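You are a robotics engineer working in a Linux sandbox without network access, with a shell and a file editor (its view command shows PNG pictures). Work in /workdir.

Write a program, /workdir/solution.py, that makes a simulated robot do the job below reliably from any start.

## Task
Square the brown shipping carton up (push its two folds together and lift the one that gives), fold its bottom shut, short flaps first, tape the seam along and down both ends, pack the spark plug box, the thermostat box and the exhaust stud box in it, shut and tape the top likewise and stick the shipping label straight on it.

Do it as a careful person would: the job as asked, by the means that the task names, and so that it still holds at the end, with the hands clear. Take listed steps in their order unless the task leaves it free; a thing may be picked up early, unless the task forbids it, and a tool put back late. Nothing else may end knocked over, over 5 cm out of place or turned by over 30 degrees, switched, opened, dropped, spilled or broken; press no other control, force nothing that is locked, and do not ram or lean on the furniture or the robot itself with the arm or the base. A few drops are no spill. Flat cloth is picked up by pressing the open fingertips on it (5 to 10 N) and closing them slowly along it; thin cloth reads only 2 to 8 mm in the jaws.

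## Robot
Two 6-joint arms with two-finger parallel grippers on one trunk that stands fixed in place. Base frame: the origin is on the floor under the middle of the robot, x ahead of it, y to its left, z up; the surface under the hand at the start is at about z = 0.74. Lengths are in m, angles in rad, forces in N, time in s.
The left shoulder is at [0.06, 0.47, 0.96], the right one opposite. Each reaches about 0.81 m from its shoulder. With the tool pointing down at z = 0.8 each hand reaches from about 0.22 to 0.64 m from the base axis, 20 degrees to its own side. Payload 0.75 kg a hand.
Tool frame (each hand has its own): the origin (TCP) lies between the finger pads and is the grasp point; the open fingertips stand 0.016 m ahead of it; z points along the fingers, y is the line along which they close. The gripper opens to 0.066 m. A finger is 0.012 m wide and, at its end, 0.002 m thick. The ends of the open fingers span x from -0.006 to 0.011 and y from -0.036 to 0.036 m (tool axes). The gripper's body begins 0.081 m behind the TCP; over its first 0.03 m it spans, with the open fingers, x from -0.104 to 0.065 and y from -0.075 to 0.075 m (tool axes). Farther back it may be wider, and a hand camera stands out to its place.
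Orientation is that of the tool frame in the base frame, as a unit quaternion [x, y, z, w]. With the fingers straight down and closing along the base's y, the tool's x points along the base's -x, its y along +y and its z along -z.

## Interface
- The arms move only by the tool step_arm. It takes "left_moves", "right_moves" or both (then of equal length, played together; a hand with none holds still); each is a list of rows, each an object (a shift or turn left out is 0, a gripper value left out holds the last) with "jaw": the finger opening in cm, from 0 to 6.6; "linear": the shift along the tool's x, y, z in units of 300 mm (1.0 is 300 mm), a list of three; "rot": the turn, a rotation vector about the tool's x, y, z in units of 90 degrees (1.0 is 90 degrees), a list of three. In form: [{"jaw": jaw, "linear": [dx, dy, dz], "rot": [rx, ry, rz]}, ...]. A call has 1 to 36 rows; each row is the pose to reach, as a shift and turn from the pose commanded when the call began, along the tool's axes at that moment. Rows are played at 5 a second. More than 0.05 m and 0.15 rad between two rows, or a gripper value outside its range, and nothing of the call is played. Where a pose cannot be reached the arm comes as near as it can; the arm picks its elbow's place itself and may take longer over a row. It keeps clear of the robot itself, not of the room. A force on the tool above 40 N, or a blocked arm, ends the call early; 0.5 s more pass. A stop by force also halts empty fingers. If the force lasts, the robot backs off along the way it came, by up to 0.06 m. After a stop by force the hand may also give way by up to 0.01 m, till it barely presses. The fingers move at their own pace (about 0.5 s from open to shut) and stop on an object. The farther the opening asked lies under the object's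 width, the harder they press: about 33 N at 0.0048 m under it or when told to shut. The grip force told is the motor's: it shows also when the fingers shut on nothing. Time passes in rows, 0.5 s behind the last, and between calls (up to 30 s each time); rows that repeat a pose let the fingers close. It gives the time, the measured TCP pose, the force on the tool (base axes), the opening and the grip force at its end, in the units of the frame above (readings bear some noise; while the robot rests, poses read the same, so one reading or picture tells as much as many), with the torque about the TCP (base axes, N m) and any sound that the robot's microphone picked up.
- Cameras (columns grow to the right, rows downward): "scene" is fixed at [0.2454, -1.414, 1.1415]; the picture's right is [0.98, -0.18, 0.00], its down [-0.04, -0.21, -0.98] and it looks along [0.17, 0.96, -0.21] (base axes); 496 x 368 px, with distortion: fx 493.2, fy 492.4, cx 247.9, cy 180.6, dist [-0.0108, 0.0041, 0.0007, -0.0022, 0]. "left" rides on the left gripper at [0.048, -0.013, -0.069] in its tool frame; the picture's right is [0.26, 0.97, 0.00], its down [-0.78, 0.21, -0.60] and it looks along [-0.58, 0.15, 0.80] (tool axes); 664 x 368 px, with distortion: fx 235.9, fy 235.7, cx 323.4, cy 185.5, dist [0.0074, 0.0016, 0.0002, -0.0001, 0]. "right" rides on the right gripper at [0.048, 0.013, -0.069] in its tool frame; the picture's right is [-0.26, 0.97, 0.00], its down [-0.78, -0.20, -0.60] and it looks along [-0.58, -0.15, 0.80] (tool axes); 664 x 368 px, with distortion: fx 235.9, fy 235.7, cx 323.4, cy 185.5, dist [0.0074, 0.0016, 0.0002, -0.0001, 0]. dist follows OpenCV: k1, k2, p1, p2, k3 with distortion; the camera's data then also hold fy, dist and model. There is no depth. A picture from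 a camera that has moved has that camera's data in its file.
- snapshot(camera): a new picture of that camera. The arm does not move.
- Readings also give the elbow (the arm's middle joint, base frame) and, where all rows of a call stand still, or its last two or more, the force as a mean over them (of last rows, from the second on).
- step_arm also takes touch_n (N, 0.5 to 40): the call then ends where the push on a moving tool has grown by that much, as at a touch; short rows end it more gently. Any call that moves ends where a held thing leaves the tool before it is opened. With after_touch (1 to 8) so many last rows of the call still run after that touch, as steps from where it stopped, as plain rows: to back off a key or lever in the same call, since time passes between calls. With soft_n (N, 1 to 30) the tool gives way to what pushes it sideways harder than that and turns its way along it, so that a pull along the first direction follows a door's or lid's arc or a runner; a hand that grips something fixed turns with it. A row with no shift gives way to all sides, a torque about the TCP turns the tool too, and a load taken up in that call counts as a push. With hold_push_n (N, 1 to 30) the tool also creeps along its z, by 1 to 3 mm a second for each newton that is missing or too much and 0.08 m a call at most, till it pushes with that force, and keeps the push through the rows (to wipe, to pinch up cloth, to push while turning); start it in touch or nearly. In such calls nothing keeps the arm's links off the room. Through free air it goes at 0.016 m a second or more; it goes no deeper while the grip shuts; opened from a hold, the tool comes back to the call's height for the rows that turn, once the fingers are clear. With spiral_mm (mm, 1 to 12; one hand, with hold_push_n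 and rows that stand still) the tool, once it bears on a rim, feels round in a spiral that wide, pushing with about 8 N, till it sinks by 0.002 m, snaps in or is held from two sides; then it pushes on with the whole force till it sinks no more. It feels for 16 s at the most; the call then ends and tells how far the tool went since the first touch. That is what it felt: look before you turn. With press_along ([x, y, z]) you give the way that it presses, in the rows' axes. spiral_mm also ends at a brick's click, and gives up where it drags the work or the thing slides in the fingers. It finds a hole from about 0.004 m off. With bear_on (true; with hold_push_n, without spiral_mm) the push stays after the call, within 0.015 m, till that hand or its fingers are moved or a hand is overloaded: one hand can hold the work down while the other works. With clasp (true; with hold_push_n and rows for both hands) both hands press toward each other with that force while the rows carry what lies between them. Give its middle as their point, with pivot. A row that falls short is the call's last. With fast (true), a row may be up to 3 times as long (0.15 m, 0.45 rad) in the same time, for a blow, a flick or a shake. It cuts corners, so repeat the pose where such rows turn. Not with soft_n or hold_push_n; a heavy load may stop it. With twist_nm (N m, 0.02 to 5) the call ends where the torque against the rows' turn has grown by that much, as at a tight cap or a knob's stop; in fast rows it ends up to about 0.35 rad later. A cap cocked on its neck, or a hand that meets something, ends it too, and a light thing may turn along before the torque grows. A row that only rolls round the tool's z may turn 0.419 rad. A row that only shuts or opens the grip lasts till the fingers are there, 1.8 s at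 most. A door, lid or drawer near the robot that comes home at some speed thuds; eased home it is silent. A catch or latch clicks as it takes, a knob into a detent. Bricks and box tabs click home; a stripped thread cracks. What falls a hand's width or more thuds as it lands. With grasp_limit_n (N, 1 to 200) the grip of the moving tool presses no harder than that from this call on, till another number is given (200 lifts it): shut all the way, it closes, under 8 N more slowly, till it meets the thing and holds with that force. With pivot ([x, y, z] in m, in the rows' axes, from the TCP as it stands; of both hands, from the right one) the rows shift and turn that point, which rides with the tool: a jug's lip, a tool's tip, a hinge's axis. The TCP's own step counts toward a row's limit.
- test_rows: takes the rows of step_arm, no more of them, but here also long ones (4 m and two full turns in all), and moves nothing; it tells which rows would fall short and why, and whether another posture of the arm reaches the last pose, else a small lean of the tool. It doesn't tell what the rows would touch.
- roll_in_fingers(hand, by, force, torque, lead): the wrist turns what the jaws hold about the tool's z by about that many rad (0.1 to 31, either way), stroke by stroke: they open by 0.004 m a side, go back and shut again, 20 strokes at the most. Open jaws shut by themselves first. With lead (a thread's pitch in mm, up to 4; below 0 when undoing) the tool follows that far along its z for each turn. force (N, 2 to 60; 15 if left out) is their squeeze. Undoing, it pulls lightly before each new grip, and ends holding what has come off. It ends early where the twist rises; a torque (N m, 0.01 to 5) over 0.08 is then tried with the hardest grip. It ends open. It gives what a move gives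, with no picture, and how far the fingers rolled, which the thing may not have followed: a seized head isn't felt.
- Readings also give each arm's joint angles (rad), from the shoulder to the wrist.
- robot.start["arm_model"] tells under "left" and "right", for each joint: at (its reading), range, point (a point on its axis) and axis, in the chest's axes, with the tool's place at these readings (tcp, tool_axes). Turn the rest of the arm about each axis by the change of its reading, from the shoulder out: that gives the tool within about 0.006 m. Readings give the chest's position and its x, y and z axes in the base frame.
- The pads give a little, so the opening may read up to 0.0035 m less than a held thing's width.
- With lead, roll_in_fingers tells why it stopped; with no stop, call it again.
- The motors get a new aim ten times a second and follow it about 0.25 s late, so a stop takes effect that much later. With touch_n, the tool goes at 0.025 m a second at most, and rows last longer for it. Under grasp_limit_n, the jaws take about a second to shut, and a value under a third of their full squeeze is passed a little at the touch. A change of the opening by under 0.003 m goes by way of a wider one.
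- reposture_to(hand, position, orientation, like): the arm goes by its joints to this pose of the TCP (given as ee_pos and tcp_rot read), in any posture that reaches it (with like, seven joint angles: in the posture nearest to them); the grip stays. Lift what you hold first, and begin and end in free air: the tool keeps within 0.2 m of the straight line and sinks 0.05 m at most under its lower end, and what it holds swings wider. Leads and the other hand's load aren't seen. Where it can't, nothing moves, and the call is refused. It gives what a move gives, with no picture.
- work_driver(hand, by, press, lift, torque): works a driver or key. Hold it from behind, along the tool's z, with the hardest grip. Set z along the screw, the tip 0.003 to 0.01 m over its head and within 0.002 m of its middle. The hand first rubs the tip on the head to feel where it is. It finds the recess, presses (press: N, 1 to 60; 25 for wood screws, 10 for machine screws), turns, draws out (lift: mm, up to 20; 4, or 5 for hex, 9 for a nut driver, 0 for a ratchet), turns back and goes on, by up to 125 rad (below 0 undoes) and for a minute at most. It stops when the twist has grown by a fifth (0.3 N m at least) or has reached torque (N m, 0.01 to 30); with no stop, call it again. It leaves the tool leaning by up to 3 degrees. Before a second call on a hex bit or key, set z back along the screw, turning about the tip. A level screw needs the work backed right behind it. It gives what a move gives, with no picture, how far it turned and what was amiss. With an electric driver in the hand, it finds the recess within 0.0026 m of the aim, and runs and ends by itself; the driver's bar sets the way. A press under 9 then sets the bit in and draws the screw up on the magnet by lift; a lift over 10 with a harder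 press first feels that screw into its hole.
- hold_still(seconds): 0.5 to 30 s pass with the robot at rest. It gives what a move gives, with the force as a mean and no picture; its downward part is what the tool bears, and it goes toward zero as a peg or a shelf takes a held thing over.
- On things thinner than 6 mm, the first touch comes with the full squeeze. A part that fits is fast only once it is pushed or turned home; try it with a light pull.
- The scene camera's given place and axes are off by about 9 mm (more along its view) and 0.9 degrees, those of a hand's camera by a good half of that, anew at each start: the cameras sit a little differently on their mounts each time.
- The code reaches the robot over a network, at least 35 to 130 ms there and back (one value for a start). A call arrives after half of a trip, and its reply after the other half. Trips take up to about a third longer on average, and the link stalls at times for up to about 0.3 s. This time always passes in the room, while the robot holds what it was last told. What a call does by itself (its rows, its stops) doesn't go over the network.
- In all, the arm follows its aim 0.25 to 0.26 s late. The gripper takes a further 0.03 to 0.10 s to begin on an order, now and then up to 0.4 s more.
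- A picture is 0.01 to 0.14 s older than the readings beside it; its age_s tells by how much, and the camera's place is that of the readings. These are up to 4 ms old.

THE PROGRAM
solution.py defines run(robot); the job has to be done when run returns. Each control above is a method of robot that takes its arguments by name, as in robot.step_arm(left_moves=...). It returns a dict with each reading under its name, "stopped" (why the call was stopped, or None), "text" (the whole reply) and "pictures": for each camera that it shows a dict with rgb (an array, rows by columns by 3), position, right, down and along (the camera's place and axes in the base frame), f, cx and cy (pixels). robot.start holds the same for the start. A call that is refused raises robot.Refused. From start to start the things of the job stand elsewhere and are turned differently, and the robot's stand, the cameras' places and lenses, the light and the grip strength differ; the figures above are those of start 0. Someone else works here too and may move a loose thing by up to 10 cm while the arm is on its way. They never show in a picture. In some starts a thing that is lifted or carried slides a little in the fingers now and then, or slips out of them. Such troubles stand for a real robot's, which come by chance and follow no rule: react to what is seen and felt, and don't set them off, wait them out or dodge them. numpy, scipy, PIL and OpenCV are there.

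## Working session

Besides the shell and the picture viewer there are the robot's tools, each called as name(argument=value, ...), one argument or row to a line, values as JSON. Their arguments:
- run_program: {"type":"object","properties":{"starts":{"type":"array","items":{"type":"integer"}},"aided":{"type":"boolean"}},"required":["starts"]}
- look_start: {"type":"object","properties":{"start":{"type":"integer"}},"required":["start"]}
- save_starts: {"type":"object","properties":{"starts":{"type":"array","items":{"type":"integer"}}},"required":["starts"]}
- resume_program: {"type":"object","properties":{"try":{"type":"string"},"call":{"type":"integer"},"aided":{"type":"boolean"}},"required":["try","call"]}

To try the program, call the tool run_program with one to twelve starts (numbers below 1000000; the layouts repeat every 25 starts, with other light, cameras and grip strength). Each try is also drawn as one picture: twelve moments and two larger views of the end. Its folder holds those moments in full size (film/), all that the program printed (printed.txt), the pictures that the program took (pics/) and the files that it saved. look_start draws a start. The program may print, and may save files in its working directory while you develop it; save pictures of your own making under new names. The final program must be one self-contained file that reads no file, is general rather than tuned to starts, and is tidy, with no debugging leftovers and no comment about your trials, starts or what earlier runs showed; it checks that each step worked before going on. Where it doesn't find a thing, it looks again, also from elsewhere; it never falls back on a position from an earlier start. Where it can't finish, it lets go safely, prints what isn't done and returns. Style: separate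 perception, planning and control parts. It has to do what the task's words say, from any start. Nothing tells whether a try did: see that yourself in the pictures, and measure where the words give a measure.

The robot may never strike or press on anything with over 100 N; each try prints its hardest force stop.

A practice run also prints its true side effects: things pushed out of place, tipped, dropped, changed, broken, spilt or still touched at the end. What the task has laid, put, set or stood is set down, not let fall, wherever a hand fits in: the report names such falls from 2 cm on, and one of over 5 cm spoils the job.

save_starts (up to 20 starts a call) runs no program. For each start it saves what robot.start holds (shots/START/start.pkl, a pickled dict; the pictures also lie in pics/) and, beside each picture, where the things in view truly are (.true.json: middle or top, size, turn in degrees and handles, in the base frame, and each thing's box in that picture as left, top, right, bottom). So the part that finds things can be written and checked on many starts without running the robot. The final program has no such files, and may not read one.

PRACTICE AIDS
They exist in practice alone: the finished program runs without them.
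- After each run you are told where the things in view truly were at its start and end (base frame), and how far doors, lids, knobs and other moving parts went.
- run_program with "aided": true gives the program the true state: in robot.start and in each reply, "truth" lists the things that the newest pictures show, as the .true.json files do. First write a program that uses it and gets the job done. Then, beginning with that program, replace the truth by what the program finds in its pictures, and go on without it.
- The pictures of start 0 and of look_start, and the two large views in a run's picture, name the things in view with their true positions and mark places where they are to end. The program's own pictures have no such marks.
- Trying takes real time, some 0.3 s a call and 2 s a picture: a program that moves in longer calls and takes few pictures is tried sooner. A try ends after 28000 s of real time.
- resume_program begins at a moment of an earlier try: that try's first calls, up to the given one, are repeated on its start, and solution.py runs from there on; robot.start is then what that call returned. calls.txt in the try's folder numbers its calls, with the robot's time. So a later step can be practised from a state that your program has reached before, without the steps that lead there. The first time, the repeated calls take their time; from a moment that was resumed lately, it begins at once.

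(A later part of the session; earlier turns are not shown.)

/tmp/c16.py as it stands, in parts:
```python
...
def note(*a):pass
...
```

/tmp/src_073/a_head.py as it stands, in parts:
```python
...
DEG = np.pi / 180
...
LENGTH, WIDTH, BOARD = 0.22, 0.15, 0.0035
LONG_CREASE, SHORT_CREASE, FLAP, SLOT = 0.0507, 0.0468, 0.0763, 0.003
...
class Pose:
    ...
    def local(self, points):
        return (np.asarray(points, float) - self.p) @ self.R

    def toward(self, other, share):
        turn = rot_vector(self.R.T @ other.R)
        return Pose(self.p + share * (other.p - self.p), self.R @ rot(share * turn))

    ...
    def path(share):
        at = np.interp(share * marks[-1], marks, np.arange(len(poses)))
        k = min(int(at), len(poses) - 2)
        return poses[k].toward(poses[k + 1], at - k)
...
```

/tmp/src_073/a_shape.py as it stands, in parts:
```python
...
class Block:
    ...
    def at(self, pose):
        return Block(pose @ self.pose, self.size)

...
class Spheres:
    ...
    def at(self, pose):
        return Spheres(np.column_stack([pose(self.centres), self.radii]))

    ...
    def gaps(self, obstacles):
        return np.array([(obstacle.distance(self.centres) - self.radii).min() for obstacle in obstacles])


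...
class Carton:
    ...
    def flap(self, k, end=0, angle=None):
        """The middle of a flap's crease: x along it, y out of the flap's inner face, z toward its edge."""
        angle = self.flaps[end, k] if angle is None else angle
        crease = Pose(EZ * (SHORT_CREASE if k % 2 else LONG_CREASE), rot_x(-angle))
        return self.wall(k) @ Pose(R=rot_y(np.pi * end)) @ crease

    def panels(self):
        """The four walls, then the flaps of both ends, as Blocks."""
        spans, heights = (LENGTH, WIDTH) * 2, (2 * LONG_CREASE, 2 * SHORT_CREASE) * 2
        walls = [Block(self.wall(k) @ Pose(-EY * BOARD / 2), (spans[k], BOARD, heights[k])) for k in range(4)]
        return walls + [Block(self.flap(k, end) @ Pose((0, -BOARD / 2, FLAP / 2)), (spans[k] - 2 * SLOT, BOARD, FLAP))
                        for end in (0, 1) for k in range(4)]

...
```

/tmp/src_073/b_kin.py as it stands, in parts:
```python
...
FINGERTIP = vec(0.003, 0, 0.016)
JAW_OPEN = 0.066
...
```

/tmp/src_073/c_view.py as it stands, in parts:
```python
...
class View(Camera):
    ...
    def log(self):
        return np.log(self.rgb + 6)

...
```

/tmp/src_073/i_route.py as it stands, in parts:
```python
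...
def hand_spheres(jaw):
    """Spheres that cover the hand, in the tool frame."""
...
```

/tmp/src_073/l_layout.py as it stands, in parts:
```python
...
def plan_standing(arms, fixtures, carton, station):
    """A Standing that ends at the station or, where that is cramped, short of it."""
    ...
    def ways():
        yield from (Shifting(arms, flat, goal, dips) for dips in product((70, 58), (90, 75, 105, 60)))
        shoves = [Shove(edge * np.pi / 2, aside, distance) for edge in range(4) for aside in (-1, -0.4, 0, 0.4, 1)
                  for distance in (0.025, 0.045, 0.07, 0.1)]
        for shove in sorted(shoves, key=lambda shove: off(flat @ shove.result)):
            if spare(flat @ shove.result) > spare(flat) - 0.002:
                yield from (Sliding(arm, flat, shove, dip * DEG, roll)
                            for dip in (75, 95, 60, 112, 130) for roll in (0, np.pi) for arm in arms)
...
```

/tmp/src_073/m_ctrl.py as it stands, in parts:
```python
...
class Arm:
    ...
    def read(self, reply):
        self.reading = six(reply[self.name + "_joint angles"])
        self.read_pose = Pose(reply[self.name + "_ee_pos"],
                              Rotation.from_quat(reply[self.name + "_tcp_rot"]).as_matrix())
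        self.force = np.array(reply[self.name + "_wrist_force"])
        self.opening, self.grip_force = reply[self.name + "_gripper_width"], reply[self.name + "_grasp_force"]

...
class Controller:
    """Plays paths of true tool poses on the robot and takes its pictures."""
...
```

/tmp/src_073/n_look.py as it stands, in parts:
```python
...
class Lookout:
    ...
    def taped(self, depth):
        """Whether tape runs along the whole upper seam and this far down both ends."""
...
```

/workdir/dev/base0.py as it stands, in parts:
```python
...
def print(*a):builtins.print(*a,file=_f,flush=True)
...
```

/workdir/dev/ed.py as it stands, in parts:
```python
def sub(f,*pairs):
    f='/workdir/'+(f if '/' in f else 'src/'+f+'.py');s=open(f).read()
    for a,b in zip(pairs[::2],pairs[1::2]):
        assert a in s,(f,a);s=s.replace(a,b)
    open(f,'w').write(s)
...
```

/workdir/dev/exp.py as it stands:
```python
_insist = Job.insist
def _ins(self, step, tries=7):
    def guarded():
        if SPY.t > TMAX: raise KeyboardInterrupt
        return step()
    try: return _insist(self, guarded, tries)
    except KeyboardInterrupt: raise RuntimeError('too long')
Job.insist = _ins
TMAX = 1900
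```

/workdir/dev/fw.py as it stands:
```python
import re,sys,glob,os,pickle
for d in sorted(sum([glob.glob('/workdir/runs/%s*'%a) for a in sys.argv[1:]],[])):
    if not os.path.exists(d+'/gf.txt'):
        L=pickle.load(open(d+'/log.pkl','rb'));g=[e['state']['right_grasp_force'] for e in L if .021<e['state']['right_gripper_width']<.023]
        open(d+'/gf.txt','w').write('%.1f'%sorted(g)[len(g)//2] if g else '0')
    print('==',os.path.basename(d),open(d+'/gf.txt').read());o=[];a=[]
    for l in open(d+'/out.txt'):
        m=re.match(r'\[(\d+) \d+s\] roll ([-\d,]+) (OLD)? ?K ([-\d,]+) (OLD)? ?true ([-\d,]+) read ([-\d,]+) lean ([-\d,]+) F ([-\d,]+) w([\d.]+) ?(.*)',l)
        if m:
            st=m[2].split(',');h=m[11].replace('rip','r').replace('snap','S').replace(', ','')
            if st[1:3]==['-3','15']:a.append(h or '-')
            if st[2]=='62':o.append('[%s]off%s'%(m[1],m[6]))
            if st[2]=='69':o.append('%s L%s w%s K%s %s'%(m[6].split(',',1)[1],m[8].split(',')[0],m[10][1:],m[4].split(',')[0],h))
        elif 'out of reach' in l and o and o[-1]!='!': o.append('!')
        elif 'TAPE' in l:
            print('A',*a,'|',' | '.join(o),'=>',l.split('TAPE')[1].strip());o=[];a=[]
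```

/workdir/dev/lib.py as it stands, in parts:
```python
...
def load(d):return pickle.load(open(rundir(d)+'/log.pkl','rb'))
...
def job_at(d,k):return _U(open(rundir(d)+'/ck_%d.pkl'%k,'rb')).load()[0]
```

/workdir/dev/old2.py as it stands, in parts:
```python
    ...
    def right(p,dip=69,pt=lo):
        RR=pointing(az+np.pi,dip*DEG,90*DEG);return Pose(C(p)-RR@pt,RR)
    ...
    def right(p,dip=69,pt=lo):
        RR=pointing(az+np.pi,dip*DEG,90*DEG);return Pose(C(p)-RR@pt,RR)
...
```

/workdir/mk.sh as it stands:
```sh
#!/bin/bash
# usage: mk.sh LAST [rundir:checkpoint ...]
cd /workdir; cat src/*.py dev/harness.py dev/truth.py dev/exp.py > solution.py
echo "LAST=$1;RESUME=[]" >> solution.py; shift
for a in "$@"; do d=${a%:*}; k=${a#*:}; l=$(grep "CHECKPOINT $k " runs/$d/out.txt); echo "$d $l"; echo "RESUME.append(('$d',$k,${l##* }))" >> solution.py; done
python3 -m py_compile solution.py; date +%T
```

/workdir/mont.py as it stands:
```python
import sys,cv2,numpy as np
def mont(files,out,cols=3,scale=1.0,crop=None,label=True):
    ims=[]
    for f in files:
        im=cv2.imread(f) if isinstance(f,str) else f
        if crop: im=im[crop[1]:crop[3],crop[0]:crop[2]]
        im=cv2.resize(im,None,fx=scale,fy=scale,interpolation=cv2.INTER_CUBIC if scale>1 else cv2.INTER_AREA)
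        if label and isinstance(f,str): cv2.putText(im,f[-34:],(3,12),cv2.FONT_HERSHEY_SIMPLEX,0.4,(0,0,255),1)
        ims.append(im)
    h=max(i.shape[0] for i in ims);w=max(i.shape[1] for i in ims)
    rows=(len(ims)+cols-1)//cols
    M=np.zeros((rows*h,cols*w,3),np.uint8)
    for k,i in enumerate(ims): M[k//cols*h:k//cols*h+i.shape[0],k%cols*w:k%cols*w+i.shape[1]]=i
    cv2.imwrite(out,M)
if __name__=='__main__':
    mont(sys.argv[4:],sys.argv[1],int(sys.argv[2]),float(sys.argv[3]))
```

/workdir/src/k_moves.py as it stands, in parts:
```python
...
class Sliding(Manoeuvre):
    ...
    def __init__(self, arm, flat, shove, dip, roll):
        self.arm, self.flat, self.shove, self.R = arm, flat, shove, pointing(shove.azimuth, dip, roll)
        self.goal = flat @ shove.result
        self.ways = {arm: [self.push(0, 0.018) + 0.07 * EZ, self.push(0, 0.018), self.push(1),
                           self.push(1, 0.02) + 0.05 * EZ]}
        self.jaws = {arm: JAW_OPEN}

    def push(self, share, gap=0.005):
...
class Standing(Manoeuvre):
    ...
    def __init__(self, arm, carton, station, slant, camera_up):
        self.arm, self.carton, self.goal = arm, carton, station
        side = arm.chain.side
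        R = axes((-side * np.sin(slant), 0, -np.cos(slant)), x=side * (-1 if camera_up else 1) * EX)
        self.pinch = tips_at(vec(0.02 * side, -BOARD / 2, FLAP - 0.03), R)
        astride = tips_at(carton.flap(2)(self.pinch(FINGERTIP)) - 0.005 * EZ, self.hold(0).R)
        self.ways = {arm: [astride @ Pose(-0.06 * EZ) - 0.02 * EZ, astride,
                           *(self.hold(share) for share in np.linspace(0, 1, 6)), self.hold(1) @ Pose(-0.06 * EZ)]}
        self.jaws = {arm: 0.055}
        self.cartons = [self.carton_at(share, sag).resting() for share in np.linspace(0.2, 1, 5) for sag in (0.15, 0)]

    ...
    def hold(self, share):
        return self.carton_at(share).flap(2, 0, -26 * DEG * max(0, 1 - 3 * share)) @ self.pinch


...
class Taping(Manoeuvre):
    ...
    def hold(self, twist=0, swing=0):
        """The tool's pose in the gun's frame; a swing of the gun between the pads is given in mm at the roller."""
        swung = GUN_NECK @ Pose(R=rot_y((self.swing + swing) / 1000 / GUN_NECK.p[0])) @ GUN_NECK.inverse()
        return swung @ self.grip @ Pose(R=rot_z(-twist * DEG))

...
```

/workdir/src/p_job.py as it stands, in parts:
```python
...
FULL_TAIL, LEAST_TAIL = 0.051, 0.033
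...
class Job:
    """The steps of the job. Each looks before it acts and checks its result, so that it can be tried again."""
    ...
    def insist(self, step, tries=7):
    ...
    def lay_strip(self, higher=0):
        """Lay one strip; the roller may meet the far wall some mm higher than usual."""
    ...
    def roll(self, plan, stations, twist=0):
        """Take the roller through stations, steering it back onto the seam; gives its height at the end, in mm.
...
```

```bash
cd /workdir && cat > /tmp/s.py <<'EOF'
exec(open('/workdir/dev/lib.py').read())
for d in ('071_start49','072_start74','072_start85','072_start89'):
    J=job_at(d,1);W=J.world;C=W.carton
    p=plan_standing(J.arms,W.things,C,J.folding_station);a=p.arm;way=p.ways[a]
    F=C.flap(2)
    print(d,a.name,'skew %.0f'%(C.skew/DEG),'pinch R in flap',(F.R.T@way[1].R).round(2).tolist(), 'z',way[1].R[:,2].round(2),'x',way[1].R[:,0].round(2))
    for s in np.linspace(0,1,5):
        P=way[0].toward(way[1],s);g=hand_spheres(.055).at(P)
        gs=[g.gaps([pn]).min() for pn in C.panels()]
        tips=[F.local(P((x,y,.016)))*1e3 for y in(-.0275,.0275) for x in (-.006,.011)]
        print('  %.2f'%s,np.round(np.array(gs)*1e3).astype(int)[[1,2,3,5,6,7]],[t.round().astype(int).tolist() for t in tips])
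    for s in np.linspace(0,1,3)[1:]:
        P=way[1].toward(p.hold(0),s);j=.055-.043*s;g=hand_spheres(j).at(P)
        gs=[g.gaps([pn]).min() for pn in C.panels()]
        print('  h%.2f'%s,np.round(np.array(gs)*1e3).astype(int)[[1,2,3,5,6,7]],[(F.local(P((x,y,.016)))*1e3).round().astype(int).tolist() for y in(-j/2,j/2) for x in (-.006,.011)])
print(FLAP,LENGTH,WIDTH,FINGERTIP)
EOF
python3 /tmp/s.py; grep -n "def hand_spheres" -A16 src/*.py; grep -n "missed\|left the tool" runs/073_start99/calls.txt | head; head -c 600 runs/073_start99/calls.txt
```

```text
071_start49 left skew 72 pinch R in flap [[0.87, 0.0, -0.5], [0.22, -0.9, 0.38], [-0.45, -0.44, -0.78]] z [ 0.8  -0.47 -0.38] x [ 0.42  0.88 -0.22]
  0.00 [180  83 104 147  20  57] [[42, 23, 109], [57, 27, 101], [42, -26, 85], [57, -22, 77]]
  0.25 [168  72 100 138  18  53] [[35, 24, 97], [49, 28, 90], [35, -25, 73], [49, -22, 66]]
  0.50 [155  60  96 129  17  41] [[27, 25, 86], [42, 28, 78], [27, -25, 62], [42, -21, 54]]
  0.75 [143  49  93 121  14  28] [[20, 25, 74], [34, 29, 66], [20, -24, 50], [34, -20, 42]]
  1.00 [130  38  85 114   8  18] [[12, 26, 62], [27, 30, 55], [12, -23, 38], [27, -20, 31]]
  h0.50 [133  41  88 120 -12  22] [[12, 4, 55], [27, 8, 47], [12, -26, 40], [27, -23, 33]]
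  h1.00 [136  44  91 127  10  30] [[12, -18, 48], [27, -15, 40], [12, -29, 42], [27, -25, 35]]
072_start74 left skew 74 pinch R in flap [[0.87, 0.0, -0.5], [0.22, -0.89, 0.39], [-0.45, -0.45, -0.77]] z [ 0.78 -0.49 -0.38] x [ 0.44  0.87 -0.22]
  0.00 [181  83 104 150  20  56] [[42, 22, 109], [57, 26, 102], [42, -27, 85], [57, -23, 77]]
  0.25 [169  71 100 140  18  52] [[35, 23, 98], [49, 27, 90], [35, -26, 73], [49, -22, 65]]
  0.50 [157  60  95 131  17  40] [[27, 24, 86], [42, 28, 78], [27, -25, 61], [42, -21, 54]]
  0.75 [144  49  93 123  14  28] [[20, 25, 74], [34, 29, 67], [20, -24, 50], [34, -20, 42]]
  1.00 [132  38  85 116   8  17] [[12, 26, 63], [27, 30, 55], [12, -23, 38], [27, -20, 30]]
  h0.50 [134  41  87 122 -12  22] [[12, 3, 55], [27, 7, 47], [12, -27, 40], [27, -23, 32]]
  h1.00 [137  44  91 128  10  30] [[12, -19, 47], [27, -15, 40], [12, -30, 42], [27, -26, 34]]
072_start85 left skew 72 pinch R in flap [[0.87, 0.0, -0.5], [0.22, -0.9, 0.38], [-0.45, -0.43, -0.78]] z [ 0.78 -0.49 -0.38] x [ 0.44  0.87 -0.22]
  0.00 [180  83 105 147  19  58] [[42, 24, 109], [57, 27, 101], [42, -26, 85], [57, -22, 77]]
  0.25 [168  72 100 138  17  52] [[35, 24, 97], [49, 28, 90], [35, -25, 73], [49, -22, 66]]
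  0.50 [155  60  96 129  17  40] [[27, 25, 86], [42, 28, 78], [27, -25, 62], [42, -21, 54]]
  0.75 [143  49  93 121  14  28] [[20, 25, 74], [34, 29, 66], [20, -24, 50], [34, -20, 42]]
  1.00 [131  38  85 113   8  18] [[12, 26, 62], [27, 30, 55], [12, -23, 38], [27, -20, 31]]
  h0.50 [133  41  88 120 -12  22] [[12, 4, 55], [27, 8, 47], [12, -26, 40], [27, -23, 33]]
  h1.00 [137  44  91 127  10  30] [[12, -18, 48], [27, -15, 40], [12, -29, 42], [27, -25, 35]]
072_start89 left skew 72 pinch R in flap [[0.87, 0.0, -0.5], [0.22, -0.9, 0.38], [-0.45, -0.44, -0.78]] z [ 0.78 -0.5  -0.38] x [ 0.45  0.86 -0.22]
  0.00 [180  83 104 149  20  58] [[42, 23, 109], [57, 27, 102], [42, -26, 85], [57, -23, 77]]
  0.25 [168  71 100 139  18  51] [[35, 24, 98], [49, 27, 90], [35, -26, 73], [49, -22, 66]]
  0.50 [156  60  95 130  17  40] [[27, 24, 86], [42, 28, 78], [27, -25, 62], [42, -21, 54]]
  0.75 [143  49  93 122  14  28] [[20, 25, 74], [34, 29, 67], [20, -24, 50], [34, -20, 42]]
  1.00 [131  38  85 115   8  18] [[12, 26, 63], [27, 30, 55], [12, -23, 38], [27, -20, 31]]
  h0.50 [133  41  87 121 -12  22] [[12, 4, 55], [27, 7, 47], [12, -26, 40], [27, -23, 33]]
  h1.00 [137  44  91 128  10  30] [[12, -19, 47], [27, -15, 40], [12, -29, 42], [27, -26, 35]]
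0.0763 0.22 0.15 [0.003 0.    0.016]
src/i_route.py:17:def hand_spheres(jaw):
src/i_route.py-18-    """Spheres that cover the hand, in the tool frame."""
src/i_route.py-19-    finger = [(x, jaw / 2 + out, z, radius) for x, out, z, radius in (
src/i_route.py-20-        (0.003, 0, 0.012, 0.004), (0.003, 0.001, 0.001, 0.008), (0.002, 0.003, -0.014, 0.012),
src/i_route.py-21-        (-0.007, 0.011, -0.035, 0.011), (0.011, 0.011, -0.035, 0.011),
src/i_route.py-22-        (-0.015, 0.017, -0.06, 0.013), (0.015, 0.017, -0.06, 0.013))]
src/i_route.py-23-    rail = [(x, y, z, 0.012) for x, z in ((-0.018, -0.089), (0.018, -0.089), (-0.018, -0.103), (0.018, -0.103))
src/i_route.py-24-            for y in (0.011, 0.039, 0.067)]
src/i_route.py-25-    cameras = [(0.05, 0.012, -0.077, 0.016), (-0.09, 0.015, -0.115, 0.018)]
src/i_route.py-26-    half = np.array(finger + rail + cameras)
src/i_route.py-27-    return Spheres(half, half * vec(1, -1, 1, 1), [(-0.055, 0, -0.14, 0.02), (-0.085, 0, -0.133, 0.028)],
src/i_route.py-28-                   [(0, 0, z, 0.036) for z in (-0.135, -0.168, -0.2)])
src/i_route.py-29-
src/i_route.py-30-
src/i_route.py-31-def arm_spheres(arm, joints, jaw=None):
src/i_route.py-32-    """Spheres that cover the hand, what it holds, and the arm's two long links."""
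src/i_route.py-33-    elbow, wrist, tool = arm.chain.links(joints)
1 3.0 s step_arm
2 3.1 s snapshot
3 3.1 s snapshot
4 5.5 s step_arm
5 5.6 s snapshot
6 5.7 s snapshot
7 12.8 s step_arm
8 12.8 s snapshot
9 15.4 s step_arm
10 15.5 s snapshot
11 17.4 s step_arm
12 17.5 s snapshot
13 20.0 s step_arm
14 20.1 s snapshot
15 24.6 s step_arm
16 24.7 s snapshot
17 26.8 s step_arm
18 26.9 s snapshot
19 32.1 s step_arm
20 32.1 s snapshot
21 34.5 s step_arm
22 34.5 s snapshot
23 36.6 s step_arm
24 36.7 s snapshot
25 43.9 s step_arm
26 43.9 s snapshot
27 45.9 s step_arm
28 45.9 s snapshot
29 49.5 s step_arm
30 49.5 s snapshot
31 57.1 s step_arm
32 57.1 s snapshot
33 57.2
```

resume_program(
  try="072_start85",
  call=176,
  aided=true,
)

```text
start 85: the program ran to its end; ended at 2156 s after 812 calls; force stops 0; side effects: none; picture: runs/074_start85/film.png
truly, at the start (base frame, m): brown shipping carton middle [0.281, -0.167, 0.742], turned -86.0 degrees; spark plug box middle [0.444, 0.001, 0.76], turned 32.0 degrees; brown shipping carton inside top [0.236, -0.17, 0.818], turned -86.0 degrees; thermostat box middle [0.355, 0.22, 0.76], turned 39.0 degrees; exhaust stud box middle [0.31, 0.015, 0.755], turned -75.0 degrees; shipping label middle [0.589, 0.005, 0.815], turned -92.0 degrees; brown shipping carton left top flap middle [0.363, -0.126, 0.748], turned to 0.0 degrees (shut 90.0, open 0.0); brown shipping carton front top flap middle [0.369, -0.161, 0.742], turned to 0.0 degrees (shut 90.0, open 0.0); brown shipping carton left wall middle [0.278, -0.132, 0.748], turned to 2.0 degrees (shut 90.0, open 0.0); brown shipping carton back top flap middle [0.379, -0.31, 0.751], turned to 0.0 degrees (shut 90.0, open 0.0); brown shipping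 carton back wall middle [0.291, -0.316, 0.751], turned to 178.0 degrees (shut 90.0, open 0.0); brown shipping carton left bottom flap middle [0.194, -0.137, 0.748], turned to 0.0 degrees (shut 90.0, open 0.0); brown shipping carton front bottom flap middle [0.192, -0.173, 0.742], turned to 0.0 degrees (shut 90.0, open 0.0); brown shipping carton back bottom flap middle [0.202, -0.322, 0.751], turned to 0.0 degrees (shut 90.0, open 0.0); label feeder middle [0.622, 0.003, 0.777], turned -92.0 degrees
truly, at the end (base frame, m): brown shipping carton middle [0.293, -0.21, 0.866], turned -58.0 degrees; spark plug box middle [0.493, 0.216, 0.76], turned 91.0 degrees; brown shipping carton inside top [0.358, -0.169, 0.911], turned -58.0 degrees; thermostat box middle [0.46, 0.335, 0.76], turned 90.0 degrees; exhaust stud box middle [0.565, 0.333, 0.755], turned 90.0 degrees; shipping label middle [0.589, 0.005, 0.815], turned -92.0 degrees; brown shipping carton left bottom flap middle [0.32, -0.11, 0.913], turned to 90.2 degrees (shut 90.0, open 0.0); brown shipping carton right bottom flap middle [0.4, -0.234, 0.913], turned to 90.5 degrees (shut 90.0, open 0.0); brown shipping carton left wall middle [0.301, -0.077, 0.866], turned to 87.5 degrees (shut 90.0, open 0.0); brown shipping carton right wall middle [0.419, -0.267, 0.866], turned to 87.5 degrees (shut 90.0, open 0.0); brown shipping carton front bottom flap middle [0.326, -0.19, 0.917], turned to 90.2 degrees (shut 90.0, open 0.0); brown shipping carton back bottom flap middle [0.394, -0.154, 0.917], turned to 90.3 degrees (shut 90.0, open 0.0); brown shipping carton back wall middle [0.427, -0.134, 0.866], turned to 92.5 degrees (shut 90.0, open 0.0); brown shipping carton left top flap middle [0.301, -0.077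, 0.782], turned to 0.0 degrees (shut 90.0, open 0.0); brown shipping carton right top flap middle [0.419, -0.267, 0.782], turned to 0.0 degrees (shut 90.0, open 0.0); brown shipping carton front top flap middle [0.293, -0.21, 0.778], turned to 0.6 degrees (shut 90.0, open 0.0)
truly, parts that move: brown shipping carton left top flap turns from 90 (shut) to 0 (open) degrees: 0 at the start, 0 to 0 on the way, 0 at the end; brown shipping carton front top flap turns from 90 (shut) to 0 (open) degrees: 0 at the start, -1.3 to 4.4 on the way, 0.6 at the end; brown shipping carton left wall turns from 90 (shut) to 0 (open) degrees: 2 at the start, 2 to 133.7 on the way, 87.5 at the end; brown shipping carton back top flap turns from 90 (shut) to 0 (open) degrees: 0 at the start, -0.2 to 2.8 on the way, 0 at the end; brown shipping carton back wall turns from 90 (shut) to 0 (open) degrees: 178 at the start, 46.3 to 178 on the way, 92.5 at the end; brown shipping carton left bottom flap turns from 90 (shut) to 0 (open) degrees: 0 at the start, 0 to 150.6 on the way, 90.2 at the end; brown shipping carton front bottom flap turns from 90 (shut) to 0 (open) degrees: 0 at the start, -1.5 to 90.3 on the way, 90.2 at the end; brown shipping carton back bottom flap turns from 90 (shut) to 0 (open) degrees: 0 at the start, -12.9 to 90.4 on the way, 90.3 at the end
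Trouble: the tape does not cover the seam and both ends.
Trouble: the tape does not cover the seam and both ends.
Trouble: the tape does not cover the seam and both ends.
Trouble: the tape does not cover the seam and both ends.
Trouble: the tape does not cover the seam and both ends.
5 RuntimeError('too long')
```

```bash
cd /workdir && ls runs | tail -2 && python3 dev/fw.py 074 | cut -c1-260
```

```text
073_start99
074_start85
== 074_start85 22.0
A rr | [243]off-141,6,-22 | 1,-52 L66 w2.7 K1  | -2,-54 L66 w3.7 K1 Sr | -1,-47 L64 w3.8 K1  | -1,-74 L65 w4.1 K1  => [0.063 -0.003]
A rr | [315]off-136,5,-21 | -2,-49 L64 w3.2 K-2  | -2,-51 L64 w4.4 K-2 Sr | -3,-48 L62 w4.4 K-2  | 0,-68 L63 w4.5 K-2  => [0.066 -0.003]
A |  => [0.06 -0 ]
A rr | [401]off-132,8,-22 | -3,-54 L64 w2.8 K-2  | -2,-50 L66 w3.4 K-2  | 0,-67 L64 w4.4 K-2 Sr => [0.063 -0.006]
A rr | [475]off-136,8,-25 | 2,-45 L65 w2.7 K-2  | 0,-48 L65 w3.8 K-2 Sr | 0,-63 L64 w4.2 K-2  | [479]off-138,12,-13 | 10,-46 L63 w4.4 K-2 r | 12,-62 L61 w5.1 K-2  => [0.063 -0 ]
A |  => [0.06 -0 ]
A rr | [564]off-134,5,-22 | -2,-57 L64 w3.0 K-2  | -3,-53 L65 w3.7 K-2  | -5,-52 L62 w4.1 K-2 Sr | -1,-71 L64 w4.4 K-2  => [0.06 -0 ]
A rr | [640]off-133,8,-23 | -1,-48 L64 w3.1 K-3 Sr | 1,-46 L65 w3.9 K-3  | -2,-67 L63 w4.6 K-3  => [0.06 -0 ]
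A |  => [0.06 -0 ]
A rrr | [725]off-136,5,-21 | -4,-54 L64 w2.8 K-2  | -6,-56 L64 w3.8 K-2 Sr | -5,-51 L63 w3.8 K-2  | -3,-75 L63 w4.4 K-2  => [0.063 -0 ]
A rr | [800]off-137,4,-23 | 1,-48 L64 w3.0 K-2  | 2,-46 L65 w3.7 K-2  | -6,-63 L64 w4.4 K-2 Sr => [0.06 -0 ]
A |  => [0.06 -0 ]
A rr | [882]off-136,4,-23 | -4,-53 L64 w3.1 K-3  | -3,-51 L66 w3.8 K-3 Sr | -4,-51 L63 w4.4 K-3  | -5,-74 L64 w4.6 K-3  => [0.06 -0 ]
A rr | [954]off-134,5,-32 | 2,-54 L63 w3.5 K-2 Sr | 4,-52 L63 w4.5 K-2  | 2,-52 L61 w4.9 K-2  | 3,-78 L61 w5.8 K-2  => [0.06 -0 ]
```

```bash
cd /workdir && grep -E 'roll -[0-9]+,-?[0-9]+,(62|69|13),' runs/074_start85/out.txt | grep -v 'roll -45' | sed 's/K [-0-9,]* //' | cut -c1-130 | head -48; python3 - <<'EOF'
import glob,pickle,re,os
G={}
for d in sorted(glob.glob('/workdir/runs/0[5-7]*')):
    s=int(d.split('start')[1])
    if s in G: continue
    if os.path.exists(d+'/gf.txt'): 
        g=float(open(d+'/gf.txt').read())
        if g: G[s]=g
    elif os.path.exists(d+'/log.pkl'):
        try: L=pickle.load(open(d+'/log.pkl','rb'))
        except Exception: continue
        g=[e['state']['right_grasp_force'] for e in L if .021<e['state']['right_gripper_width']<.023]
        if g: G[s]=round(sorted(g)[len(g)//2],1)
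print(sorted(G.items(),key=lambda x:x[1]))
EOF
```

```text
[239 465s] roll -104,-4,13,0 true -100,4,9 read -99,12,8 lean 14,1 F 7,-6,3 w21.8 rip, rip, rip
[243 481s] roll -143,-25,62,6 true -141,6,-22 read -137,12,-19 lean 65,3 F 15,-7,-3 w21.8 
[244 484s] roll -117,-35,69,6 true -126,1,-52 read -119,15,-43 lean 66,0 F -5,2,1 w22.7 
[245 486s] roll -117,-35,69,11 true -126,-2,-54 read -122,15,-49 lean 66,0 F 2,-2,-4 w23.7 snap, rip
[246 487s] roll -111,-43,69,11 true -126,-1,-47 read -123,15,-43 lean 64,0 F -26,11,-8 w23.8 
[247 489s] roll -111,-56,69,11 true -125,-1,-74 read -125,16,-73 lean 65,0 F -7,0,1 w24.1 
[311 631s] roll -104,-4,13,0 true -99,2,9 read -102,11,8 lean 14,1 F 11,-7,-1 w21.8 rip, rip
[315 648s] roll -143,-25,62,6 true -136,5,-21 read -137,11,-19 lean 65,3 F 22,-11,-4 w21.8 
[316 650s] roll -117,-29,69,6 true -125,-2,-49 read -124,15,-43 lean 64,1 F -5,2,2 w23.2 
[317 652s] roll -117,-29,69,10 true -127,-2,-51 read -131,15,-51 lean 64,1 F -11,6,-7 w24.4 snap, rip
[318 654s] roll -111,-37,69,10 true -126,-3,-48 read -130,15,-48 lean 62,1 F -27,12,-8 w24.4 
[319 655s] roll -111,-45,69,10 true -126,0,-68 read -131,17,-67 lean 63,1 F -10,1,2 w24.5 
[397 815s] roll -104,-4,13,0 true -90,1,8 read -94,12,9 lean 16,-1 F 10,-8,1 w22.0 rip, rip
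[401 831s] roll -143,-25,62,6 true -132,8,-22 read -135,12,-20 lean 66,3 F 23,-11,-4 w21.8 
[402 834s] roll -117,-34,69,6 true -126,-3,-54 read -124,13,-44 lean 64,0 F -6,2,1 w22.8 
[403 836s] roll -117,-34,69,11 true -126,-2,-50 read -126,15,-43 lean 66,0 F 5,-6,-2 w23.4 
[404 838s] roll -111,-47,69,11 true -125,0,-67 read -130,17,-68 lean 64,0 F -9,1,2 w24.4 snap, rip
[471 984s] roll -104,-4,13,0 true -95,0,9 read -99,9,7 lean 15,0 F 11,-8,2 w22.0 rip, rip
[475 1000s] roll -143,-25,62,6 true -136,8,-25 read -135,10,-22 lean 65,4 F 16,-7,-2 w21.8 
[476 1003s] roll -117,-26,69,6 true -126,2,-45 read -119,12,-31 lean 65,2 F -3,1,1 w22.7 
[477 1005s] roll -117,-26,69,11 true -126,0,-48 read -124,12,-40 lean 65,1 F 11,-7,-3 w23.8 snap, rip
[478 1007s] roll -111,-43,69,11 true -127,0,-63 read -126,14,-58 lean 64,2 F -9,0,1 w24.2 
[479 1011s] roll -132,-7,62,11 true -138,12,-13 read -137,17,-8 lean 58,4 F -5,2,-12 w24.2 
[480 1013s] roll -110,-22,69,11 true -127,10,-46 read -127,14,-41 lean 63,5 F -5,0,0 w24.4 rip
[481 1015s] roll -104,-36,69,11 true -126,12,-62 read -130,15,-64 lean 61,5 F -9,0,2 w25.1 
[560 1190s] roll -104,-4,13,0 true -99,-1,8 read -100,11,9 lean 14,0 F 10,-7,0 w22.0 rip, rip
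[564 1207s] roll -143,-25,62,6 true -134,5,-22 read -136,11,-19 lean 66,3 F 23,-11,-5 w21.8 
[565 1209s] roll -117,-35,69,6 true -126,-2,-57 read -125,13,-48 lean 64,1 F -3,1,1 w23.0 
[566 1212s] roll -117,-35,69,11 true -125,-3,-53 read -127,15,-47 lean 65,0 F 13,-10,-3 w23.7 
[567 1213s] roll -111,-44,69,11 true -126,-5,-52 read -129,14,-49 lean 62,0 F -26,10,-8 w24.1 snap, rip
[568 1214s] roll -111,-52,69,11 true -125,-1,-71 read -132,16,-70 lean 64,1 F 3,-5,1 w24.4 
[636 1360s] roll -104,-4,13,0 true -95,0,9 read -102,10,9 lean 15,0 F 9,-8,0 w21.8 rip, rip
[640 1377s] roll -143,-25,62,6 true -133,8,-23 read -136,10,-20 lean 65,3 F 22,-10,-4 w21.8 
[641 1379s] roll -117,-28,69,6 true -124,-1,-48 read -125,14,-40 lean 64,0 F -6,2,1 w23.1 snap, rip
[642 1381s] roll -117,-28,69,11 true -125,1,-46 read -128,15,-42 lean 65,0 F 16,-10,-2 w23.9 
[643 1383s] roll -111,-42,69,11 true -125,-2,-67 read -131,15,-66 lean 63,0 F -10,1,2 w24.6 
[721 1544s] roll -104,-4,13,0 true -96,2,9 read -102,13,8 lean 15,0 F 10,-7,-1 w21.8 rip, rip
[725 1560s] roll -143,-25,62,6 true -136,5,-21 read -138,13,-18 lean 65,2 F 23,-12,-5 w21.8 
[726 1563s] roll -117,-36,69,6 true -126,-4,-54 read -123,15,-43 lean 64,-1 F -5,1,1 w22.8 
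[727 1565s] roll -117,-36,69,10 true -126,-6,-56 read -126,16,-51 lean 64,-2 F -1,-1,-2 w23.8 snap, rip
[728 1566s] roll -111,-44,69,10 true -125,-5,-51 read -126,17,-46 lean 63,-1 F -27,11,-9 w23.8 
[729 1567s] roll -111,-54,69,10 true -126,-3,-75 read -129,19,-73 lean 63,-1 F 0,-3,0 w24.4 
[796 1712s] roll -104,-4,13,0 true -94,-1,9 read -101,9,7 lean 15,1 F 10,-8,0 w21.8 rip, rip
[800 1728s] roll -143,-25,62,6 true -137,4,-23 read -137,12,-20 lean 65,3 F 21,-11,-3 w21.7 
[801 1731s] roll -117,-28,69,6 true -126,1,-48 read -125,13,-40 lean 64,3 F -4,1,1 w23.0 
[802 1733s] roll -117,-28,69,10 true -126,2,-46 read -128,15,-42 lean 65,3 F 14,-9,-4 w23.7 
[803 1735s] roll -111,-41,69,10 true -125,-6,-63 read -130,15,-65 lean 64,0 F -8,0,1 w24.4 snap, rip
[878 1892s] roll -104,-4,13,-1 true -99,1,9 read -103,12,9 lean 14,0 F 10,-7,1 w21.8 rip, rip
[(27, 21.0), (46, 21.0), (29, 22.0), (85, 22.0), (37, 23.0), (30, 24.0), (49, 24.0), (75, 24.0), (78, 25.1), (40, 25.9), (43, 27.9), (25, 28.0), (45, 28.0), (83, 28.0), (74, 28.1), (65, 29.0), (28, 30.0), (36, 30.1), (52, 31.0), (54, 31.0), (31, 31.1), (41, 32.0), (73, 32.0), (48, 32.1), (19, 33.0), (26, 33.0), (33, 33.0), (34, 33.0), (35, 33.0), (38, 33.0), (39, 33.0), (42, 33.0), (47, 33.0), (57, 33.0), (62, 33.0), (63, 33.0), (68, 33.0), (76, 33.0), (81, 33.0), (89, 33.0), (80, 33.1), (88, 33.1)]
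```

```bash
cd /workdir && diff -r /tmp/src_073 src | head -70; cat dev/ed.py; cat dev/dry1.py | head -50
```

```text
diff -r /tmp/src_073/j_grasp.py src/j_grasp.py
9,10c9,10
< PACKING = {"spark plug box": (0, -0.04, 90 * DEG), "thermostat box": (-0.028, 0.035, 0),
<            "exhaust stud box": (0.041, 0.035, 0)}
---
> PACKING = {"spark plug box": (0, -0.04, 90 * DEG), "thermostat box": (-0.012, 0.035, 0),
>            "exhaust stud box": (0.058, 0.035, 0)}
diff -r /tmp/src_073/k_moves.py src/k_moves.py
268c268
<     FIRMLY = -0.042
---
>     FIRST_TWIST, FIRMLY = 6, -0.042
diff -r /tmp/src_073/p_job.py src/p_job.py
37c37
<     def insist(self, step, tries=5):
---
>     def insist(self, step, tries=7):
344c344
<                 self.lay_strip()
---
>                 self.lay_strip(higher=6)
348c348,349
<     def lay_strip(self):
---
>     def lay_strip(self, higher=0):
>         """Lay one strip; the roller may meet the far wall some mm higher than usual."""
359c360
<         self.cut_tape(plan, self.lay_tail(plan))
---
>         self.cut_tape(plan, self.lay_tail(plan, higher))
455c456
<     def lay_tail(self, plan):
---
>     def lay_tail(self, plan, higher):
464c465,467
<             z, height = self.meet_far_wall(plan, twist, firmer)
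---
>             z, height = self.meet_far_wall(plan, twist if firmer else plan.FIRST_TWIST, firmer, higher)
>             if twist > plan.FIRST_TWIST + 1 and not firmer:
>                 height = self.roll(plan, [(plan.ON_THE_FAR_WALL[0], z, lean)], twist)
476c479
<     def meet_far_wall(self, plan, twist, firmer):
---
>     def meet_far_wall(self, plan, twist, firmer, higher):
483c486
<             z += np.clip(wanted - wider - height, -25, 15 if firmer else -5)
---
>             z += np.clip(wanted - wider - height, -25, 15 if firmer else -5) + (0 if wider else higher)
def sub(f,*pairs):
    f='/workdir/'+(f if '/' in f else 'src/'+f+'.py');s=open(f).read()
    for a,b in zip(pairs[::2],pairs[1::2]):
        assert a in s,(f,a);s=s.replace(a,b)
    open(f,'w').write(s)
def cut(f,a,b,new):
    f='/workdir/'+(f if '/' in f else 'src/'+f+'.py');s=open(f).read();i=s.index(a);j=s.index(b,i+1) if b else len(s);open(f,'w').write(s[:i]+new+s[j:])
exec(open('/workdir/dev/lib.py').read())
import traceback
def probe(*a):pass
def where(): return '<'.join('%s:%d'%(f.name,f.lineno) for f in traceback.extract_tb(sys.exc_info()[2])[:0:-1])
def job(s):
    global note
    out=[];note=lambda *a:out.append(' '.join(map(str,a))) if a[0]!='TAPE' else 0
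    W=pickle.load(open('/workdir/worlds/%d.pkl'%s,'rb'))
    class Fake:
        Refused=RuntimeError;start=START;t=0;n=0;p=0;hops=0
        def step_arm(s,**k):
            r={k:v for k,v in START.items() if 'reach' not in k};s.t+=.6+.2*len(k.get('left_moves',[]));s.n+=1;r['stopped']=None;r['heard']='snap rip';r['left_wrist_force']=[0,0,18]
            for a in J.arms:
                r[a.name+'_joint angles']=list(np.insert(a.goal,2,0));w=0;tip=a.aim(FINGERTIP)
                r[a.name+'_ee_pos']=a.aim.p;r[a.name+'_tcp_rot']=Rotation.from_matrix(a.aim.R).as_quat()
                for b in J.world.goods.values():
                    if b.distance(tip)<0:w=b.size[0]
                if J.world.gun and GUN.at(J.world.gun).distance(tip)<.01:w=.022
                if a.jaw==0 and 0<a.opening<.06 and not w and getattr(a,'held',0):w=a.opening
                if a.jaw==0 and not w and J.world.carton and J.world.carton.panels()[6].distance(tip)<.03 and not J.world.carton.upright:w=.003
                a.held=w if a.jaw==0 else 0
                r[a.name+'_gripper_width']=max(a.jaw,w)
            return r
        def reposture_to(s,**k):s.hops+=1;s.t+=2;return s.step_arm()
    R=Fake();J=Job(R);L=J.lookout;w=J.world
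    def look(arm):J.pilot.play();R.p+=1
    J.pilot.look=look
    def survey():w.__dict__.update({k:v for k,v in W.__dict__.items()});L.calibration=Calibration([]);L.calibration.places.append(vec(*W.flat.p[:2],W.flat.yaw));L.calibration.relocate=lambda v:True
    L.survey=survey
    G=globals();G['track_carton']=lambda v,g,gun,t:(g[0],0);G['carton_has_moved']=lambda *a:False;G['gun_lies_at']=G['shows_in_carton']=lambda *a:True;G['track_gun']=lambda v,e:e;G['measure_tape']=lambda *a:[.06,.06]
    G['find_goods']=lambda name,views,table,floor=0:w.goods.get(name) if not floor else Block(w.carton.pose,GOODS[name][1]);G['find_gun']=lambda v,table:w.gun;G['find_feeder']=lambda v,table:w.feeder;G['find_label']=lambda v,expected,m:expected
    G['roller_aside']=lambda *a:0
    def clasp(plan,sq):
        J.pilot.move({a:plan.clasp(a,0,.012) for a in J.arms});J.pilot.move({a:plan.clasp(a,0,-.004) for a in J.arms});return -.004
    J.pilot.clasp=clasp
    exec(open('/workdir/dev/dry_patch.py').read(),{**G,**locals()})
    t0=time.time();ts=[]
    try:
        for k,(what,step) in enumerate(J.steps()):J.insist(step,1);ts.append(round(R.t))
    except Exception as e:out.append('END %d %s %r'%(k,where(),e))
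    if not J.manoeuvres:return str((s,out))
    out.insert(0,'merit %.1f %s'%(min(m.merit(w.furniture) for m in J.manoeuvres),' '.join(perr(p,Pose())[:-2] for p in(J.squaring_station,J.folding_station,J.taping_station,w.carton.pose))))
    return '%d: %s calls %d pics %d hops %d cpu %d %s'%(s,ts[-1],R.n,R.p,R.hops,time.time()-t0,' '.join(out[:1]+out[1:][-1:]))
print(*pmap(job,list(map(int,sys.argv[1:])) or sorted(int(f[:-4]) for f in os.listdir('/workdir/worlds'))),sep='\n')
```

```bash
cd /workdir && cp /tmp/src_073/p_job.py /tmp/src_073/k_moves.py src/ && cat > /tmp/e.py <<'EOF'
exec(open('/workdir/dev/ed.py').read())
sub('p_job','def insist(self, step, tries=5):','def insist(self, step, tries=7):')
sub('k_moves','''        self.jaws = {arm: 0.055}
        self.cartons = [self.carton_at''','''        self.jaws = {arm: JAW_OPEN}
        self.cartons = [self.carton_at''')
EOF
python3 /tmp/e.py; cp dev/exp.py /tmp/exp_keep.py; cat >> dev/exp.py <<EOF
END_AT = $(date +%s) + 36*60
EOF
cat >> dev/exp.py <<'EOF'
_c = Controller._call
def _call(self, control, **k):
    if time.time() > END_AT: raise KeyboardInterrupt
    return _c(self, control, **k)
Controller._call = _call
VAR = None
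def meet_far_wall(self, plan, twist, firmer):
    gently = VAR == 'A' and not firmer
    higher = 0 if firmer else 3 if gently else np.interp(self.right.grip_force, (22, 28), (13, 5))
    touch = 3 if gently else twist
    off, z, off_lean = plan.OFF_THE_FAR_WALL - (touch - plan.pried) * plan.SHIFT_BY_TWIST + (0, higher / 2, 0)
    x, wanted, lean = plan.ON_THE_FAR_WALL
    for wider in (0, 14):
        height = self.roll(plan, [(off - wider, z, off_lean - wider / 2)], touch)
        z += np.clip(wanted + (-wider or higher) - height, -25, 15 if firmer else -3)
        height = self.roll(plan, [(x + firmer, z, lean)], touch)
        if height < plan.ON_THE_EDGE:
            break
    for turn in np.linspace(touch, twist, 3) if gently else ():
        z += np.clip(wanted + 3 - height, -10, 0 if "rip" in self.pilot.heard else 20)
        height = self.roll(plan, [(x, z, lean)], turn)
    return z, height
Job.meet_far_wall = meet_far_wall
def tape_seam(self):
    global VAR
    for VAR in ('ABA' if int(SPY.t * 10) % 2 else 'BAB'):
        self.lay_strip(); note('VARIANT', VAR); self.lookout.taped(FULL_TAIL)
Job.tape_seam = tape_seam
EOF
sed -i "s/elif 'TAPE' in l:/elif 'VARIANT' in l: a.append(l.split()[-1]+':')\n        elif 'TAPE' in l:/" dev/fw.py
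OMP_NUM_THREADS=1 timeout 200 python3 dev/dry1.py 9 24; ./mk.sh 5
```

```text
15:45:41multiprocessing.pool.RemoteTraceback: 
"""
Traceback (most recent call last):
  File "/workdir/dev/dry1.py", line 8, in job
    W=pickle.load(open('/workdir/worlds/%d.pkl'%s,'rb'))
                  ~~~~^^^^^^^^^^^^^^^^^^^^^^^^^^^^^^^^^
FileNotFoundError: [Errno 2] No such file or directory: '/workdir/worlds/24.pkl'
"""

The above exception was the direct cause of the following exception:

Traceback (most recent call last):
  File "/workdir/dev/dry1.py", line 44, in <module>
    print(*pmap(job,list(map(int,sys.argv[1:])) or sorted(int(f[:-4]) for f in os.listdir('/workdir/worlds'))),sep='\n')
           ~~~~^^^^^^^^^^^^^^^^^^^^^^^^^^^^^^^^^^^^^^^^^^^^^^^^^^^^^^^^^^^^^^^^^^^^^^^^^^^^^^^^^^^^^^^^^^^^^^^
  File "<string>", line 63, in pmap
FileNotFoundError: [Errno 2] No such file or directory: '/workdir/worlds/24.pkl'
```

```bash
cd /workdir && ls worlds | tr '\n' ' '; OMP_NUM_THREADS=1 timeout 200 python3 dev/dry1.py 9 23; sed -i "s/^END_AT = .*/END_AT = $(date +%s) + 36*60/" dev/exp.py; ./mk.sh 5
```

```text
0.pkl 1.pkl 10.pkl 11.pkl 12.pkl 13.pkl 15.pkl 16.pkl 17.pkl 18.pkl 19.pkl 2.pkl 20.pkl 21.pkl 22.pkl 23.pkl 3.pkl 4.pkl 5.pkl 6.pkl 7.pkl 8.pkl 9.pkl 9: 950 calls 344 pics 95 hops 4 cpu 35 merit 0.3 370,-180,-96 360,0,-75 380,-185,-62 380,-185,-62
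23: 898 calls 330 pics 90 hops 6 cpu 27 merit 0.3 350,-160,-90 360,0,-75 360,-170,-59 360,-170,-59
15:46:22
```

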